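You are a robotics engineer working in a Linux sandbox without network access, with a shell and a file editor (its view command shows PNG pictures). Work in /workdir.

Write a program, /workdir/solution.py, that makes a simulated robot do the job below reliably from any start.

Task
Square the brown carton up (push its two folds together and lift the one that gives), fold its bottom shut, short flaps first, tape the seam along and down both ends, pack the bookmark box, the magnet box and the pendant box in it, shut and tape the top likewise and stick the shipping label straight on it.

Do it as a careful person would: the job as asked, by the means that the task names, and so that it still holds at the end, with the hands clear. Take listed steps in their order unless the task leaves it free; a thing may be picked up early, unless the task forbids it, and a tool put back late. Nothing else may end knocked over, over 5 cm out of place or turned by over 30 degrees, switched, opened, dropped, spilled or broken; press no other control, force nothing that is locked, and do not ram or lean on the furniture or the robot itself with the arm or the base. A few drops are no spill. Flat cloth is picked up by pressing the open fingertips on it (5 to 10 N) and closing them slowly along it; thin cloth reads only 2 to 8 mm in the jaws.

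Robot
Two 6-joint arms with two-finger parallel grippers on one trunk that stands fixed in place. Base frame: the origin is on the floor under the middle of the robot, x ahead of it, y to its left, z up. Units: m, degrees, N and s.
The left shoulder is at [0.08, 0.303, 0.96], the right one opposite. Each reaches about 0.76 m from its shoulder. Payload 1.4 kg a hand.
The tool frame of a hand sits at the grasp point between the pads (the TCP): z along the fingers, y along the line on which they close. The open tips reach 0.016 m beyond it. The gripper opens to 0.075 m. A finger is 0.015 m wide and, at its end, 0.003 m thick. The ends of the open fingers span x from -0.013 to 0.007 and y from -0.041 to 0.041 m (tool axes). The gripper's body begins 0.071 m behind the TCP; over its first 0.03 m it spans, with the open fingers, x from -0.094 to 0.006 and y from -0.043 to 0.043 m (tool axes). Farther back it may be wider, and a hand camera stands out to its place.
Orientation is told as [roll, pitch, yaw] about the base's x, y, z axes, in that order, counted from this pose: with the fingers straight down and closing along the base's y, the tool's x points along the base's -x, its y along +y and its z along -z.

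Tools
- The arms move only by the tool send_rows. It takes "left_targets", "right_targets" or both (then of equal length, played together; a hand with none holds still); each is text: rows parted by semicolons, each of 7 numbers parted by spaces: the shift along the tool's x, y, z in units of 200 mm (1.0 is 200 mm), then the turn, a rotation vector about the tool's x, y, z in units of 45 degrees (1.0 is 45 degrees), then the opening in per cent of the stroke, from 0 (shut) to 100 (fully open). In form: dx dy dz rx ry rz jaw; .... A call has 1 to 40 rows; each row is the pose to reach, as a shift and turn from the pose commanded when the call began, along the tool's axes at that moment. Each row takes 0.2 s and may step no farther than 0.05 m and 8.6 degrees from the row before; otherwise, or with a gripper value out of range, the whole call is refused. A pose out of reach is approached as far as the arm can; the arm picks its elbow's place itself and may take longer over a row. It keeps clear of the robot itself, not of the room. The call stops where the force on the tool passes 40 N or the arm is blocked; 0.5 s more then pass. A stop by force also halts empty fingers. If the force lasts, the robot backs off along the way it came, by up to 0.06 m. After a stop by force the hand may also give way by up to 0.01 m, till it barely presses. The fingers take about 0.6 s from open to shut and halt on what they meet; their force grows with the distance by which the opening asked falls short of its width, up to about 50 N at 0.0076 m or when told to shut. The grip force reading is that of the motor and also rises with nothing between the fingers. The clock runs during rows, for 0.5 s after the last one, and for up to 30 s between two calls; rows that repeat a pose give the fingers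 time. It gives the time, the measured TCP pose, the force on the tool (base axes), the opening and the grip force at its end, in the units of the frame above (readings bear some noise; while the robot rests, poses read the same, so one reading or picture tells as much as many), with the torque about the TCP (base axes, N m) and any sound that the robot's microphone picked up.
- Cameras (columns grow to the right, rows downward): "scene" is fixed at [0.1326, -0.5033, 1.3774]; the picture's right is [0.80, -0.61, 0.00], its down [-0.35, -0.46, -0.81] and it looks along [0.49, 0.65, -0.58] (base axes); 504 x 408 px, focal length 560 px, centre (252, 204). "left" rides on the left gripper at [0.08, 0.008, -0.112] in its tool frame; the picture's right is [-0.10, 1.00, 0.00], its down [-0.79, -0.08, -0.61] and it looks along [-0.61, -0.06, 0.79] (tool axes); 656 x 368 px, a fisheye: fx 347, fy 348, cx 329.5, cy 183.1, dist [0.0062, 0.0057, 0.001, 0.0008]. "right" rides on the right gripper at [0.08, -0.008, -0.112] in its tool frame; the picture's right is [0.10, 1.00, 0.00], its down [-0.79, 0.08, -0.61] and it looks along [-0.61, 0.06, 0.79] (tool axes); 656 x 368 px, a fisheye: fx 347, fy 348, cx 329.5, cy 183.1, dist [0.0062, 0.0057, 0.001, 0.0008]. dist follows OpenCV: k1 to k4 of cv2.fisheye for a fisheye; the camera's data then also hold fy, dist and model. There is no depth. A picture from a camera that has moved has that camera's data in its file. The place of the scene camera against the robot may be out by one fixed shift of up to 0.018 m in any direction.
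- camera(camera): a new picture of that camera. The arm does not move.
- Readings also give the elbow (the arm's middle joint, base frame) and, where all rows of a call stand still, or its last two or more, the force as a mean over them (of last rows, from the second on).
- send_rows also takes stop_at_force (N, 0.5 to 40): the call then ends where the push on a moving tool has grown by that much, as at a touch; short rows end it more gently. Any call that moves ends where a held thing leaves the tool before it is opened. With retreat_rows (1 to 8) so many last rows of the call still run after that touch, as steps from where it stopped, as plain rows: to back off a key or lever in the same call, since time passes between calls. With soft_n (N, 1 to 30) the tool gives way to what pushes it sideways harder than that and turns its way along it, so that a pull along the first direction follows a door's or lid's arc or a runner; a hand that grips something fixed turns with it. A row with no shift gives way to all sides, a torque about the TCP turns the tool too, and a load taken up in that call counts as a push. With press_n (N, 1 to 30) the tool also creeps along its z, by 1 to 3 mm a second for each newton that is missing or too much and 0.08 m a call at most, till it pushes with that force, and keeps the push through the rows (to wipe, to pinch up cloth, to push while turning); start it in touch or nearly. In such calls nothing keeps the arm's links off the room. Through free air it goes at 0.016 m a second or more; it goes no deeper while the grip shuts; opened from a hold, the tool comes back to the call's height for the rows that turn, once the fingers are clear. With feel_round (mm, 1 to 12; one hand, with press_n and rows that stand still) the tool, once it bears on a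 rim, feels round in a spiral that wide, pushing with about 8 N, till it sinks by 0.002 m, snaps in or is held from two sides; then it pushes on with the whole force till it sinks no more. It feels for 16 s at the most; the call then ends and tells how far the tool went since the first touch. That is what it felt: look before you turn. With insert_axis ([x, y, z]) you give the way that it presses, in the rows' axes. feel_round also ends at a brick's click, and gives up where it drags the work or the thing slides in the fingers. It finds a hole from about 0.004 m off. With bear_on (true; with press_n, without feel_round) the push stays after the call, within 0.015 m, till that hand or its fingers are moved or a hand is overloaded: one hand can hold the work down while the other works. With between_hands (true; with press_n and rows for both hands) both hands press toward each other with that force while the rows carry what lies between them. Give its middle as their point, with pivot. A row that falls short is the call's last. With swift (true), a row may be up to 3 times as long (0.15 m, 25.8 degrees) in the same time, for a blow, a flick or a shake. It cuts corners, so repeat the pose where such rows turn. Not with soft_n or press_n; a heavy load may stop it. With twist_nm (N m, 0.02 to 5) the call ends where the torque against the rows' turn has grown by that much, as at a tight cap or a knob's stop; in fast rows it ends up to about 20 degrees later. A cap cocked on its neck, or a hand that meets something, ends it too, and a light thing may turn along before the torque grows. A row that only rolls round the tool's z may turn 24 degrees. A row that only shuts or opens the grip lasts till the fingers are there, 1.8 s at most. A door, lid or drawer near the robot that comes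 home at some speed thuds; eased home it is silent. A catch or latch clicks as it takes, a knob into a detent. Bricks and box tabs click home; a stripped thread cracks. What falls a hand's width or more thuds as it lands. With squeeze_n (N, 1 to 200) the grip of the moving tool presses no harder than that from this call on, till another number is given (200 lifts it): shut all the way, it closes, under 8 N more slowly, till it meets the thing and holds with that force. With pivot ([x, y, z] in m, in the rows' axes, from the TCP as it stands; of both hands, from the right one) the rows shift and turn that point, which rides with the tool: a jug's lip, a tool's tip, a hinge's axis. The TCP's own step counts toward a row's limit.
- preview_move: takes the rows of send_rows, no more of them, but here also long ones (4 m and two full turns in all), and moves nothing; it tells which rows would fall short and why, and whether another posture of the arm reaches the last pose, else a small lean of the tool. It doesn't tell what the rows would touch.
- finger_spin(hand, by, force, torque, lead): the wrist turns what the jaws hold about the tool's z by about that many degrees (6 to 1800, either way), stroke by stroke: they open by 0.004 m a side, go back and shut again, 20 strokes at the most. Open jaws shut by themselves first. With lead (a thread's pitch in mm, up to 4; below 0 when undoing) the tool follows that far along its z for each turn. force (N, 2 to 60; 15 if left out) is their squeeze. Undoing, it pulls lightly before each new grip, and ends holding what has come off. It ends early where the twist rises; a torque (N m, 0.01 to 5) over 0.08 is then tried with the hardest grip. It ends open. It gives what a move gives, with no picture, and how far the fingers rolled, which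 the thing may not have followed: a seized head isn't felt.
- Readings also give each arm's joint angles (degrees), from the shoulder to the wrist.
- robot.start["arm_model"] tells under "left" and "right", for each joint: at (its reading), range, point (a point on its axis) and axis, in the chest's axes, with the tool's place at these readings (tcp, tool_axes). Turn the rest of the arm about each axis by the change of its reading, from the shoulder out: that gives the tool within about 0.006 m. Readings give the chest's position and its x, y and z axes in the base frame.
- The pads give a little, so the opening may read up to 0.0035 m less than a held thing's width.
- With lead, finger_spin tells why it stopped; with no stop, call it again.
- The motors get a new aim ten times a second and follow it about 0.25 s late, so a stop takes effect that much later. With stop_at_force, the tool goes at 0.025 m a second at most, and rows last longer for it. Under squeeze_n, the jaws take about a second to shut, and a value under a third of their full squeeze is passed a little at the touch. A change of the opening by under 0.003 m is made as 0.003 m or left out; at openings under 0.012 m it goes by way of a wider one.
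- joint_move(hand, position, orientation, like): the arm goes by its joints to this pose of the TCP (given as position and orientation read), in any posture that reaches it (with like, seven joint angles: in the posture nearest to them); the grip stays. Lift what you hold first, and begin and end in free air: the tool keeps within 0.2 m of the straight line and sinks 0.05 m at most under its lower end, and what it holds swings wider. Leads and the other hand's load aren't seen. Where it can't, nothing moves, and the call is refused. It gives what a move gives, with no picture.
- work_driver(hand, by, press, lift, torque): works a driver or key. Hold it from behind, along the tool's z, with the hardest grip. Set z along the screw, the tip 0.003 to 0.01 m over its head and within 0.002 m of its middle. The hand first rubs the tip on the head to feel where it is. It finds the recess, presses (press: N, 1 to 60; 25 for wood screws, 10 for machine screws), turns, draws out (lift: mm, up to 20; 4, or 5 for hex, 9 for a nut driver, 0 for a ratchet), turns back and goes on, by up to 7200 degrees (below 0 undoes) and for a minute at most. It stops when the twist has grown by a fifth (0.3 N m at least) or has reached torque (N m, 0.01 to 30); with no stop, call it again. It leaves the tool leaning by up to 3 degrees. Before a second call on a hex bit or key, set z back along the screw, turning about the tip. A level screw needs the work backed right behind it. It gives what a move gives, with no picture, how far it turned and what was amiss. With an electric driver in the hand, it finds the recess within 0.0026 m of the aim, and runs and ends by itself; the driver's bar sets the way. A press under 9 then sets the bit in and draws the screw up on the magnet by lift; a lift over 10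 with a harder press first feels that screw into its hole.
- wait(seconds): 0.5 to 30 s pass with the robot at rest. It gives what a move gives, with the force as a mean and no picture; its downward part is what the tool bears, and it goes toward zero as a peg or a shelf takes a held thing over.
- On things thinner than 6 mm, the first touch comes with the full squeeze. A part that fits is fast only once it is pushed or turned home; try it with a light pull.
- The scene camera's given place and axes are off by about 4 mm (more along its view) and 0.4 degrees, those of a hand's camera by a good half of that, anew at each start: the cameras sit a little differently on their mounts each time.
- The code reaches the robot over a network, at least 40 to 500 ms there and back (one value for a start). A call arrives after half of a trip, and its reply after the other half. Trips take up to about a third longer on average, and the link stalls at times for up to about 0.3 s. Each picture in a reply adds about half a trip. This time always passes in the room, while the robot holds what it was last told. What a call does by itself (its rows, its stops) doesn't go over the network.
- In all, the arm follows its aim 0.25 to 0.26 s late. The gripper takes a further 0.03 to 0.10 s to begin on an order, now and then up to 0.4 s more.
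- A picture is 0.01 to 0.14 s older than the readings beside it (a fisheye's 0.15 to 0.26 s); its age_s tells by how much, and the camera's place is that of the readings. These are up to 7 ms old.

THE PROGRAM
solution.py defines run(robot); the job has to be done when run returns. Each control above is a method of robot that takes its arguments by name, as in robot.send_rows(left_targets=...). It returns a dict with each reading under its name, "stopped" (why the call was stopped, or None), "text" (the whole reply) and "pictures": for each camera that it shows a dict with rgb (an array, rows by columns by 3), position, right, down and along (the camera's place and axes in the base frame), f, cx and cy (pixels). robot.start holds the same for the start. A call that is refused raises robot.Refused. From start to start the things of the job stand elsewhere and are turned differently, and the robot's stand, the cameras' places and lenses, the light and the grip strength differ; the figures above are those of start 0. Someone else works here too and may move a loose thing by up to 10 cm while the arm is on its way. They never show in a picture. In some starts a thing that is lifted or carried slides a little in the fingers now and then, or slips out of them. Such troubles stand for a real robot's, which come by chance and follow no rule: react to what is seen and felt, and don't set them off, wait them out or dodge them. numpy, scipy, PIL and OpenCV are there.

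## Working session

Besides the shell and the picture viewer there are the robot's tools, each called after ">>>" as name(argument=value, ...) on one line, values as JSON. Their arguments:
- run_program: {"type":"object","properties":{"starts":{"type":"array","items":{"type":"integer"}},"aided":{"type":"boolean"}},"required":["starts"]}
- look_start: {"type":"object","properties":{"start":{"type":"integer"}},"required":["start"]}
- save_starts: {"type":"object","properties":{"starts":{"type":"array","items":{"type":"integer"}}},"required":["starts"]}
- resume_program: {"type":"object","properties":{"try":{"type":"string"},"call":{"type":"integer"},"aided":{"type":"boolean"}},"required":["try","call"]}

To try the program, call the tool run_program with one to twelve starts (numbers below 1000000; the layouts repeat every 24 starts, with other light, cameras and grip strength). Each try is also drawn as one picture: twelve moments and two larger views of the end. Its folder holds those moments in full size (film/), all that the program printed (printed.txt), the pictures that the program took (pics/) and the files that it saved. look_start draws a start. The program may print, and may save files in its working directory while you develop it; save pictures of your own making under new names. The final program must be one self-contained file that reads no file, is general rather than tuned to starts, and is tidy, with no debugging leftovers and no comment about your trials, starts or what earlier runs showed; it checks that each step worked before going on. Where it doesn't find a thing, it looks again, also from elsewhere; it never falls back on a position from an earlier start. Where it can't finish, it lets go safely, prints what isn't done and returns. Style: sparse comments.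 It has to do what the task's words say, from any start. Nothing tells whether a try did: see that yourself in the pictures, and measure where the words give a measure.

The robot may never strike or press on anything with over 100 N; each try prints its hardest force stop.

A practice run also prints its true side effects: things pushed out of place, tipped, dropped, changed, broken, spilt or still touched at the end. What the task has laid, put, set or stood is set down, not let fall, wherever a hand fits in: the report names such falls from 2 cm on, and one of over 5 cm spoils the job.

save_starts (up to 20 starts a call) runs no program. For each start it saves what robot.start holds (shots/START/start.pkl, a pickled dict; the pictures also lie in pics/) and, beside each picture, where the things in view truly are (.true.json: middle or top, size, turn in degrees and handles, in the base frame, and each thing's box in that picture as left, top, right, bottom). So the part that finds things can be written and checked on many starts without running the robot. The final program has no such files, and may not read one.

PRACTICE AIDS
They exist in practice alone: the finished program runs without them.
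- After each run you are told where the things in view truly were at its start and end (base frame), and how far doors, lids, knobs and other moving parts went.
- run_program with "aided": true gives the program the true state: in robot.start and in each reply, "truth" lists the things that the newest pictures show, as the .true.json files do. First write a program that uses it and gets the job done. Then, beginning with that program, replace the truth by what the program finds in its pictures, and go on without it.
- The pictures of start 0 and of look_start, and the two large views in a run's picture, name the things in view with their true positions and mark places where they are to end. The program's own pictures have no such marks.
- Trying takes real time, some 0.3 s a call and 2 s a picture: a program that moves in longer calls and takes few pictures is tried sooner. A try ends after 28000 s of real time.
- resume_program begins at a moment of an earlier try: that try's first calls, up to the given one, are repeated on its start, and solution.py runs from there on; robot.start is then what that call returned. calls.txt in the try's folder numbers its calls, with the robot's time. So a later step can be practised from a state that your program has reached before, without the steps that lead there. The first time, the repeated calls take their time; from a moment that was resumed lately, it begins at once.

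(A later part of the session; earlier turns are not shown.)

```bash
cd /workdir && ls -la . src && cat solution.py
```

```text
.:
total 63212
drwxr-xr-x  9 agent agent     4096 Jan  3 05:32 .
drwxr-xr-x 22 root  root      4096 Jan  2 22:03 ..
drwxr-xr-x  2 agent agent     4096 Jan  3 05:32 __pycache__
-rw-r--r--  1 agent agent 64621449 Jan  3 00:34 calib_fit.pkl
-rw-r--r--  1 agent agent    18415 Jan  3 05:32 dev.py
-rwxr-xr-x  1 agent agent      281 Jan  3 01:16 lg.sh
-rw-r--r--  1 agent agent      804 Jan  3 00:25 mont.py
drwxr-xr-x  2 agent agent     4096 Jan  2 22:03 pics
drwxr-xr-x 41 agent agent     4096 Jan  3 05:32 runs
-rwxr-xr-x  1 agent agent      208 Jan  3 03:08 sh.sh
drwxr-xr-x 42 agent agent     4096 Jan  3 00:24 shots
-rw-r--r--  1 agent agent      158 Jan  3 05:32 solution.py
drwxr-xr-x  2 agent agent     4096 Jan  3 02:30 src
drwxr-xr-x  3 agent agent     4096 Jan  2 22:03 start0
-rw-r--r--  1 agent agent      632 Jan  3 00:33 t1.py
-rw-r--r--  1 agent agent     2828 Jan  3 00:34 t2.py
-rw-r--r--  1 agent agent     1607 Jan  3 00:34 t3.py
-rw-r--r--  1 agent agent     1124 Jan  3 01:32 t4.py
-rw-r--r--  1 agent agent      693 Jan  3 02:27 t5.py
-rw-r--r--  1 agent agent      580 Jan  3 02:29 t5b.py
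drwxr-xr-x  2 agent agent     4096 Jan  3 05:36 v

src:
total 36
drwxr-xr-x 2 agent agent 4096 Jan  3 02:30 .
drwxr-xr-x 9 agent agent 4096 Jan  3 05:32 ..
-rw-r--r-- 1 agent agent 2208 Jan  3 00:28 a_base.py
-rw-r--r-- 1 agent agent 3022 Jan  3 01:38 b_arm.py
-rw-r--r-- 1 agent agent 1960 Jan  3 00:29 c_cam.py
-rw-r--r-- 1 agent agent 5245 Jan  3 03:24 d_rig.py
-rw-r--r-- 1 agent agent 4164 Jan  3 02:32 e_space.py
import sys; sys.path.insert(0,'/workdir')
from dev import *
def run(robot):
    rig=devrig(robot,1,('038_start1',90))
    longflaps(rig,level(kframe(KNOWN)))
```

```bash
cd /workdir && cat dev.py
```

```text
# development loader: everything in src/ in one namespace, plus helpers
import glob, pickle, json, os, sys, time
for _f in sorted(glob.glob('/workdir/src/*.py')):
    exec(compile(open(_f).read(), _f, 'exec'))
np.set_printoptions(precision=4, suppress=True, linewidth=170)
KNOWN = {}
def truth(reply):
    t = reply.get('truth') or []
    if isinstance(t, dict): t = t['things']
    d = {x['name'].replace('brown carton ', ''): x for x in t}
    KNOWN.update(d)
    return d
def angles(d):
    return ' '.join(f"{''.join(w[0] if w!='back' else 'k' for w in k.split()[:-1])}{'W' if k.endswith('wall') else ''}={v['now']:.0f}" for k, v in sorted(d.items()) if 'now' in v)
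def st(rig, tag='', hands=HANDS):
    s = f"[#{rig.robot.n} {rig.last['t']:.0f}s] {tag}"
    for h in hands:
        e = (rig.at[h][:3, 3] - rig.cmd[h][:3, 3]) * 1000
        s += f" | {h[0]} p={rig.at[h][:3,3].round(3)} e={e.round(0)} {gap(rig.at[h],rig.cmd[h])[1]:.1f}d F={rig.force(h)} o={rig.opening(h)*1000:.1f}"
    if rig.last['stopped']: s += ' STOP ' + str(rig.last['stopped'])
    extra = {k: v for k, v in rig.last.items() if not k.startswith(('left_', 'right_', 'chest')) and k not in ('t', 'stopped', 'text', 'pictures', 'truth', 'arm_model') and 'joints allow' not in k}
    print(s)
def snap(rig, cam='scene', tag=''):
    v = rig.look(cam); d = truth(rig.seen)
    c = d.get('brown carton')
    print('   ', tag, cam[0], angles({k:x for k,x in d.items() if 'wall' in k and k[0]!='b' or abs(x.get('now',0))>1.5 and 'flap' in k}), (c['centre'], c['yaw'], c['tilt']) if c else '')
    return v, d
def start_truth(n):
    T = {}
    for s in (n % 24, n % 24 + 24):
        for c in ('scene', 'left', 'right'):
            f = f'/workdir/shots/{s}/pics/000_{c}.true.json'
            if os.path.exists(f):
                for t in json.load(open(f))['things']: T[t['name'].replace('brown carton ', '')] = t
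    return T
CAL={1:{'left':[0.63,0.87,-0.91,0.97,3.4,-3.09],'right':[-0.17,1.03,-1.18,0.68,-0.16,-2.63]},
     11:{'left':[-0.47,1.22,-1.01,1.63,0.27,-3.08],'right':[0.25,0.8,-1.01,1.92,2.28,1.18]}}
class Counted:
    # counts calls and stores the rig's state before each, so that a try can be resumed
    def __init__(self,robot,n0=0):
        self._r=robot; self.n=n0; self.start=robot.start; self.Refused=robot.Refused; self.rig=None; self.f=open('states.pkl','wb'); self.txt=open('texts.txt','w')
    def save(self):
        if self.rig is not None:
            pickle.dump((self.n,{k:v for k,v in self.rig.__dict__.items() if k not in('robot','seen')},dict(KNOWN)),self.f); self.f.flush()
    def __getattr__(self,name):
        def call(**kw):
            self.save(); self.n+=1
            r=getattr(self._r,name)(**kw)
            odd={k:v for k,v in r.items() if not k.startswith(('left_','right_','chest')) and 'joints allow' not in k and k not in('t','stopped','text','pictures','truth','arm_model','stops so far')}
            if name!='camera': self.txt.write(f'#{self.n} {name} '+r['text']+'\n'); self.txt.flush()
            if odd and name!='camera': print(f'   !#{self.n}',str(odd)[:300])
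            return r
        return call
def devrig(robot,n=None,resume=None):
    import atexit
    r=Counted(robot,resume[1] if resume else 0)
    if resume:
        f=open(f'/workdir/runs/{resume[0]}/states.pkl','rb')
        while True:
            k,state,known=pickle.load(f)
            if k==resume[1]: break
        rig=Rig.__new__(Rig); rig.__dict__.update(state); rig.robot=r; KNOWN.update(known)
    else:
        rig=Rig(r); truth(robot.start)
        if n is not None:
            for h in HANDS: rig.set_offsets(h,CAL[n][h])
    r.rig=rig; atexit.register(r.save)
    sys.stdout=open('log.txt','w',buffering=1)
    return rig
def camaim(h,cam,target,down,tiltup=12):
    # tool pose whose camera is at cam and sees target a bit above the picture's middle
    z=unit(np.subtract(target,cam)); R=aim(z,-np.asarray(down,float))@rot(EY,37.7-tiltup)
    return pose(np.asarray(cam)-R@vec(0.08,0,-0.112),R)
def keep(v,name):
    pickle.dump(v.__dict__,open(name+'.pkl','wb')); cv2.imwrite(name+'.png',v.rgb[...,::-1])
def load(f):
    v=View.__new__(View); v.__dict__=pickle.load(open(f,'rb')); return v
def ortho(v,T,xr,yr,res=0.0005,grid=0.02):
    # picture of the plane z=0 of frame T; x to the right, y up
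    xs=np.arange(xr[0],xr[1],res);ys=np.arange(yr[1],yr[0],-res)
    P=np.stack([*np.meshgrid(xs,ys),np.zeros((len(ys),len(xs)))],-1)
    uv=v.project(apply(T,P)).astype(np.float32)
    im=cv2.remap(v.rgb[...,::-1],uv[...,0],uv[...,1],cv2.INTER_CUBIC).copy()
    if grid:
        for x in np.arange(np.ceil(xr[0]/grid)*grid,xr[1],grid):
            i=int(round((x-xr[0])/res)); im[::6,min(i,im.shape[1]-1)]=(0,255,0); cv2.putText(im,'%d'%round(x*1000),(i+2,im.shape[0]-4),0,0.35,(0,255,255))
        for y in np.arange(np.ceil(yr[0]/grid)*grid,yr[1],grid):
            j=int(round((yr[1]-y)/res)); im[min(j,im.shape[0]-1),::6]=(0,255,0); cv2.putText(im,'%d'%round(y*1000),(2,j-2),0,0.35,(0,255,255))
    return im
def tip(p,R,d=0.016,x=-0.003):
    return pose(np.asarray(p,float)-R@vec(x,0,d),R)
def stiff(rig,h):
    q=solve_arm(h,rig.read[h])[0]; qc=solve_arm(h,rig.corrected(h,rig.cmd[h],-1))[0]
    tau=-jacobian(h,q).T@np.r_[rig.force(h),rig.last[h+'_torque']]
    return np.radians(qc-q),tau
def cframe(d):
    c=d['brown carton'] if 'brown carton' in d else KNOWN['brown carton']
    return flat_pose(*c['centre'][:2],c['yaw'])
ROLLER=vec(0.1415,-0.0505,0.0)
def ggrasp(al,rev,x,z=-0.005): return pose((x,-0.018,z),aim(-EZ*cos(al)+EX*sin(al),EX if rev else -EX))
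def gunpose(p,psi,phi):
    t=vec(cos(psi),sin(psi),0); gx=-EZ*cos(phi)-t*sin(phi); gy=-t*cos(phi)+EZ*sin(phi)
    R=np.c_[gx,gy,np.cross(gx,gy)]
    return pose(p-R@ROLLER,R)
def gsnap(rig,cam,name=None):
    v=rig.look(cam); d=truth(rig.seen); g=d.get('red tape gun')
    if name: keep(v,name)
    print('    gun',{k:x for k,x in g.items() if k not in('name','box')} if g else None,[(k,x) for k,x in d.items() if 'tape' in k and 'gun' not in k])
    return v,g
def viewpose(h,cam,target,spread=0.04,zmin=0.86):
    best=(-1e9,None)
    for d in [np.zeros(3)]+[s*e*spread for e in np.eye(3) for s in (-1,1)]:
        z=unit(np.subtract(target,cam+d)); a=unit(np.cross(z,EZ+EX*0.01))
        for roll in range(0,360,15):
            for up in (6,14):
                T=camaim(h,cam+d,target,rot(z,roll)@a,up)
                s=min(room(h,T),25)-norm(d)*100-1000*max(0,zmin-T[2,3])
                if s>best[0]: best=(s,T)
    return best[1]
HREV=ggrasp(0,1,-0.046)
def gcmd(p,psi,phi,F=(0,0,0)):
    G=gunpose(np.asarray(p,float),psi,phi)
    return pushing('right',G@HREV,(EZ*4.7,apply(G,(0.025,-0.005,-0.003))),(np.asarray(F,float),np.asarray(p,float)))
def gst(rig,tag):
    G=rig.at['right']@inv(HREV); p=apply(G,ROLLER)
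    print(f"[#{rig.robot.n}] {tag} roller={p.round(3)} gx={G[:3,0].round(2)} F={rig.force('right')-vec(0,0,-4.7)} o={rig.opening('right')*1000:.1f}",rig.last['stopped'] or '',[v for k,v in rig.last.items() if 'sound' in k or 'hear' in k])
def csnap(rig,cam,name=None):
    v=rig.look(cam); d=truth(rig.seen); c=d.get('brown carton'); g=d.get('red tape gun')
    if name: keep(v,name)
    print('     ',name,c and (c['centre'],c['yaw'],c['tilt']),g and (g['centre'],g['tilt']),[k for k in d if 'tape' in k and 'gun' not in k])
    return v
def kframe(d):
    l,r=vec(*d['left wall']['centre']),vec(*d['right wall']['centre'])
    u=unit(r-l); v=-unit(d['left wall']['axis']); v=unit(v-u*(u@v))
    return pose((l+r)/2,np.c_[u,v,np.cross(u,v)])
def blocks():
    B=[]
    for k,t in KNOWN.items():
        if k.endswith('box') or k in('label feeder','red tape gun'): B.append(Block(flat_pose(*t['centre'][:2],t['yaw'],t['centre'][2]),np.array(t['size'])/2))
    return B+[Block(pose((-0.1,0,0.45)),(0.25,0.6,0.45))]
def ksnap(rig,name=None,cams=('scene','left','right')):
    d={}
    for c in cams:
        v=rig.look(c); d.update(truth(rig.seen))
        if name and c==cams[0]: keep(v,name)
        if 'left wall' in d and 'right wall' in d: break
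    K=kframe(d) if 'left wall' in d and 'right wall' in d else None
    print('    K',None if K is None else (K[:3,3].round(3),'u',K[:3,0].round(2),'v',K[:3,1].round(2)),angles({k:x for k,x in d.items() if k=='left wall' or abs(x.get('now',0))>2 and 'flap' in k}))
    return K
def clamp(h,gam,dl,side,at=(0,0),gap=0):
    n=EX if h=='left' else -EX
    z=n*cos(gam)+vec(0,sin(dl),-cos(dl))*sin(gam)
    return tip(vec(0,*at)-n*(0.1135+gap),aim(z,n*side),x=0.007 if side>0 else -0.013)
def plan_clamp(h,path,at,jaw=0.06,dls=range(-180,180,5)):
    B=blocks(); best=(-1e9,)
    for side,gam in ((1,20),(1,12),(-1,30),(-1,26),(-1,18)):
        for dl in dls:
            H=clamp(h,gam,dl,side,at); m=99
            for K in path:
                m=min(m,room(h,K@H))
                if m<best[0]: break
            else:
                m=min(m,min(clearance(arm_balls(h,K@H,jaw),B) for K in path)*1000)
                if m>best[0]: best=(m,gam,dl,side)
    return best
def roll_path(K0,c1,yaw1,ang,top=0.90,n=7):
    # ang about u (right-handed); ends level at c1
    y0=heading(K0[:3,0]); P=[]
    for s in np.linspace(0,1,n):
        R=rot(EZ,wrap(yaw1-y0)*s)@K0[:3,:3]@rot(EX,ang*s); c=K0[:3,3]*(1-s)+np.asarray(c1)*s
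        low=abs(R[2,1])*0.1262+abs(R[2,2])*0.0785
        P.append(pose((c[0],c[1],TABLE+low+0.015),R))
    return [K0]+P+[shifted(P[-1],-EZ*0.015)]
def kblock(K,half=(0.1135,0.1262,0.0785)): return Block(K,half)
def go(rig,h,T,extra=(),jaw=None,load=None):
    r=rig.move(**{h:free_way(rig,h,T,blocks()+list(extra),load,jaw)},speed=0.2,turn=40,jaw=jaw)
    if r: print('STOP in go',h,r); raise Failed(r)
def carry(rig,P,at=(0,0),F=7,jaw=0.06,name=None,dls=range(-180,180,5)):
    K0=P[0]; H={}
    for h in HANDS:
        b=plan_clamp(h,P,at,jaw,dls); print('   clamp',h,np.round(b,1)); H[h]=b[1:]
        if b[0]<2: raise Failed('no clamp')
    ps=lambda h,K,g=0:K@clamp(h,*H[h],at,g)
    for h in HANDS: go(rig,h,ps(h,K0,0.025),[kblock(K0)],jaw)
    def pr(h,K,F):
        n=K[:3,0]*(1 if h=='left' else -1); T=ps(h,K); return pushing(h,T,(n*F+EZ*0.4,apply(T,(0,0,0.016))))
    rig.move(**{h:[ps(h,K0,0.002),pr(h,K0,F)] for h in HANDS},speed=0.04,hold=2); st(rig,'clamped'); ksnap(rig,name and name+'0')
    m=len(P)//2+1
    for i,part in enumerate((P[1:m],P[m:])):
        rig.move(**{h:[pr(h,K,F) for K in part] for h in HANDS},speed=0.08,turn=25,hold=1); st(rig,'carried'); ksnap(rig,name and name+str(i+1))
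    rig.move(**{h:[ps(h,P[-1],0.002),ps(h,P[-1],0.025)] for h in HANDS},speed=0.04)
    return ksnap(rig,name and name+'3')
def ftool(C,h,tilt,pitch=20,skew=12):
    s=1 if h=='left' else -1; u,v=C[:3,0],C[:3,1]
    return rot(EZ,s*skew)@rot(u,pitch)@aim(-EZ*cos(tilt)+s*u*sin(tilt),-v)
def fpose(C,h,a,z,tilt,pitch=20,skew=12,d=0.016):
    R=ftool(C,h,tilt,pitch,skew); s=1 if h=='left' else -1
    c=vec(0.007,0.003*np.sign(R[:,1]@C[:3,0]*s),d)
    return pose(apply(C,(a,0,z))-R@c,R)
def touch(rig,goals,most=12):
    # goals: hand -> pose about 4 mm over the table; returns how far under it each hand met the table
    rig.move(**{h:shifted(T,EZ*0.004) for h,T in goals.items()},speed=0.08)
    rig.move(**goals,speed=0.02,hold=1)
    f0={h:rig.force(h)[2] for h in goals}; lag0={h:rig.at[h][2,3]-rig.cmd[h][2,3] for h in goals}; out={}
    for i in range(1,most):
        todo=[h for h in goals if h not in out]
        if not todo: break
        rig.move(**{h:shifted(goals[h],-EZ*0.001*i) for h in todo},hold=1)
        for h in todo:
            lag=rig.at[h][2,3]-rig.cmd[h][2,3]-lag0[h]; f=rig.force(h)[2]-f0[h]
            print('   ',h[0],i,round((rig.at[h][2,3]-goals[h][2,3])*1000,1),round(lag*1000,1),round(f,1))
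            if lag>0.0012 and f>2 or f>7: out[h]=(rig.at[h][2,3]-goals[h][2,3],rig.cmd[h][2,3]-goals[h][2,3])
    return out
def square(rig,C,C1,zb=0.0063):
    TL,TR=30,24
    for h,a,t in (('right',0.276,TR),('left',-0.12,TL)):
        go(rig,h,fpose(C,h,a,0.04,t),jaw=0)
    o=touch(rig,{'left':fpose(C,'left',-0.12,0.0028+0.003,TL),'right':fpose(C,'right',0.276,0.0023+0.003,TR)}); st(rig,'table')
    dz={'left':o['left'][1]+0.003+0.001,'right':o['right'][0]+0.003}; print(o)
    C=C@pose((-0.01,0,0))
    L=lambda C,a,z,t=TL:fpose(C,'left',a,z+dz['left'],t)
    Rr=lambda C,a,z,t=TR:fpose(C,'right',a,z+dz['right'],t)
    want=Rr(C,0.28,0.0023+zb)
    for i in range(2):
        rig.move(left=L(C,-0.11,0.0028),right=[Rr(C,0.284-0.002*i,0.0023+zb)],speed=0.03,hold=1)
        e=rig.at['right'][2,3]-want[2,3]; dz['right']-=e; print('e',e)
    def g(th,F,tl=30,C=C,zl=0.0028):
        u=C[:3,0]; a,z=0.15*cos(th),0.15*(sin(th)-sin(2)); w=unit(u*(0.22+a)+EZ*z)
        A,B=L(C,-0.11,zl,tl),Rr(C,0.11+a,0.0023+zb+z); tp=lambda T:apply(T,(0.007,0,0.016))
        return pushing('left',A,(u*F*np.dot(w,u),tp(A))),pushing('right',B,(-w*F,tp(B)))
    for seq in ([(2,0)],[(2,6)],[(8,8)],[(8,11)],[(8,14)],[(8,17)],[(8,20)],[(8,25)],[(14,16),(20,12),(30,9),(40,7),(50,5),(60,4),(70,3),(80,3),(86,3,35)],[(86,3,35,blend(C,C1,s),0.008) for s in (0,0.5,1)]):
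        if len(seq)==1 and KNOWN.get('left wall',{'now':0})['now']>5: continue
        P=[g(*s) for s in seq]
        rig.move(left=[p[0] for p in P],right=[p[1] for p in P],speed=0.06 if len(seq)>1 else 0.03,hold=2)
        st(rig,str(seq[-1][:2])); v,d=snap(rig,'left')
        if rig.last['stopped'] or seq==[(8,25)] and KNOWN['left wall']['now']<4: raise Failed('stop')
    return overbend(rig,C1,dz)
def overbend(rig,C1,dz):
    L=lambda C,a,z,t=30:fpose(C,'left',a,z+dz['left'],t)
    u=C1[:3,0]
    def corner(th,F,t=-40,lift=0):
        p=apply(C1,(0.1115+0.15*cos(th)+0.003,0,0.004+0.15*sin(th)+0.003+lift))
        dirn=unit(-EZ*cos(max(0,115-th))-u*sin(max(0,115-th)))
        return pushing('right',tip(p,ftool(C1,'right',t,28,0),0.003),(dirn*F,p))
    rig.move(right=[corner(88,4),corner(97,6)],hold=2,speed=0.04); snap(rig,'left')
    rig.move(left=[L(C1,-0.15,0.04,35),L(C1,-0.26,0.15,35)]); snap(rig,'left')
    rig.move(right=[corner(t,6) for t in (105,115,125,134)],speed=0.05); rig.wait(15); st(rig,f'over',['right']); snap(rig,'left')
    rig.move(right=[corner(t,3) for t in (125,115,105)]+[shifted(corner(95,0),u*0.01+EZ*0.04)],speed=0.05)
    return ksnap(rig)
def kq(rig,name=None):
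    d={}
    for c in ('scene','left','right'):
        v=rig.look(c); d.update(truth(rig.seen))
        if name and c=='scene': keep(v,name)
        if 'left wall' in d and 'right wall' in d: return kframe(d)
def kp(K): return f"c={K[:3,3].round(3)} yaw={heading(K[:3,0]):.0f} uz={K[2,0]:.2f} vz={K[2,1]:.2f} "+angles({k:x for k,x in KNOWN.items() if k=='left wall' or abs(x.get('now',0))>2 and 'flap' in k})
def level(K): return flat_pose(K[0,3],K[1,3],heading(K[:3,0]))
def hinge(C,h,p,pitch,F=0,g=0,tilt=30,skew=0):
    # C: level frame (x=u); p: point on the carton's middle plane
    n=C[:3,0]*(1 if h=='left' else -1); R=ftool(C,h,tilt,pitch,skew)
    c=vec(-0.003,0.003*np.sign(R[:,1]@n),0.016); q=p-n*(0.1135+g); T=pose(q-R@c,R)
    return pushing(h,T,(n*F+EZ*0.6*(F>0),q))
def flaps(rig,name=None,cams=('scene',)):
    for c in cams:
        v=rig.look(c); d=truth(rig.seen)
        if name and c==cams[0]: keep(v,name)
    K=kframe(KNOWN); print('     ',name,kp(K),[(k,x) for k,x in KNOWN.items() if 'tape' in k and 'gun' not in k] or '')
    return K
def sflap(C,h,th,zs=0.1725,r=0.05,tilt=30,pitch=20,w=-0.01,g=0,F=0):
    s=1 if h=='left' else -1; n=C[:3,0]*s
    d=n*sin(th)+EZ*cos(th); m=-n*cos(th)+EZ*sin(th)
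    q=apply(C,(-s*0.11,w,zs))+d*r+m*(0.0035+g); R=ftool(C,h,tilt,pitch,0)
    c=min([vec(x,y,0.016) for x in (0.006,-0.012) for y in (-0.003,0.003)],key=lambda c:(R@c)@m)
    T=pose(q-R@vec(-0.003,0,0.016)-m*((R@(c-vec(-0.003,0,0.016)))@m),R)
    return pushing(h,T,(-m*F,q))
def lflap(C,h,th,zl=0.1769,r=0.05,tilt=30,lean=0,a=0,g=0,F=0,flip=1):
    s=1 if h=='right' else -1; n=C[:3,1]*s; u=C[:3,0]
    d=n*sin(th)+EZ*cos(th); m=-n*cos(th)+EZ*sin(th)
    q=apply(C,(a,-s*0.075,zl))+d*r+m*(0.0035+g); R=rot(n,lean)@aim(-EZ*cos(tilt)+n*sin(tilt),u*flip)
    c=min([vec(x,y,0.016) for x in (0.006,-0.012) for y in (-0.003,0.003)],key=lambda c:(R@c)@m)
    T=pose(q-R@vec(-0.003,0,0.016)-m*((R@(c-vec(-0.003,0,0.016)))@m),R)
    return pushing(h,T,(-m*F,q))
def longflaps(rig,C,zl=0.1769,seqs=((10,),(20,),(35,),(50,65),(80,90),(95,))):
    O={'left':dict(tilt=15,lean=45,flip=-1,a=-0.02,zl=zl),'right':dict(tilt=30,lean=0,flip=1,a=-0.02,zl=zl)}
    rig.move(**{h:[shifted(rig.cmd[h],EZ*0.03+C[:3,0]*(0.05 if h=='right' else -0.05))] for h in HANDS},speed=0.08)
    B=[Block(shifted(C,EZ*(zl+0.075)/2),(0.114,0.079,(zl+0.077)/2))]
    for h in HANDS: go(rig,h,lflap(C,h,0,g=0.025,**O[h]),B)
    rig.move(**{h:[lflap(C,h,0,g=0.003,**O[h])] for h in HANDS},speed=0.05,hold=1); flaps(rig,'a0')
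    for i,seq in enumerate(seqs):
        rig.move(**{h:[lflap(C,h,t,F=4,**O[h]) for t in seq] for h in HANDS},speed=0.05,hold=1); st(rig,str(seq[-1])); flaps(rig,f'a{i+1}')
        if seq[-1]>=35 and KNOWN['front bottom flap']['now']<seq[-1]-22: raise Failed('jam')
    return O
def lang(rig,C,h,kw,zl):
    s=1 if h=='right' else -1; n=C[:3,1]*s
    T0=lflap(C,h,45,**kw); q=apply(C,(kw['a'],-s*0.075,zl))
    best=min(np.arange(-10,110,1.0),key=lambda t:abs((rig.at[h][:3,3]-lflap(C,h,t,**kw)[:3,3])@(n*cos(t)-EZ*sin(t))))
    return best,(rig.at[h][:3,3]-lflap(C,h,best,**kw)[:3,3])@(n*sin(best)+EZ*cos(best))
def longflaps(rig,C,zl=0.1769,r=0.06):
    O={'left':dict(tilt=15,lean=45,flip=-1,a=-0.02,zl=zl,r=r),'right':dict(tilt=30,lean=0,flip=1,a=-0.02,zl=zl,r=r)}
    rig.move(**{h:[shifted(rig.cmd[h],EZ*0.03+C[:3,0]*(0.05 if h=='right' else -0.05))] for h in HANDS},speed=0.08)
    B=[Block(shifted(C,EZ*(zl+0.075)/2),(0.114,0.079,(zl+0.077)/2))]
    for h in HANDS: go(rig,h,lflap(C,h,0,g=0.025,**O[h]),B)
    rig.move(**{h:[lflap(C,h,0,g=0.003,**O[h])] for h in HANDS},speed=0.05,hold=1); flaps(rig,'a0')
    F=3.0; th=0
    for i in range(22):
        goal=min(th+9,92)
        rig.move(**{h:lflap(C,h,goal,F=F,**O[h]) for h in HANDS},speed=0.05,hold=1)
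        A=[lang(rig,C,h,O[h],zl) for h in HANDS]; th=np.mean([a[0] for a in A])
        print(f'[#{rig.robot.n}] goal {goal:.0f} F {F:.1f}',[(float(a[0]),round(a[1]*1000)) for a in A],rig.force('left'),rig.force('right'),end=''); flaps(rig,f'a{i+1}' if i%3==0 else None)
        if th>88: break
        F=np.clip(F+0.35*(goal-th-2),2,13)
    return O
```

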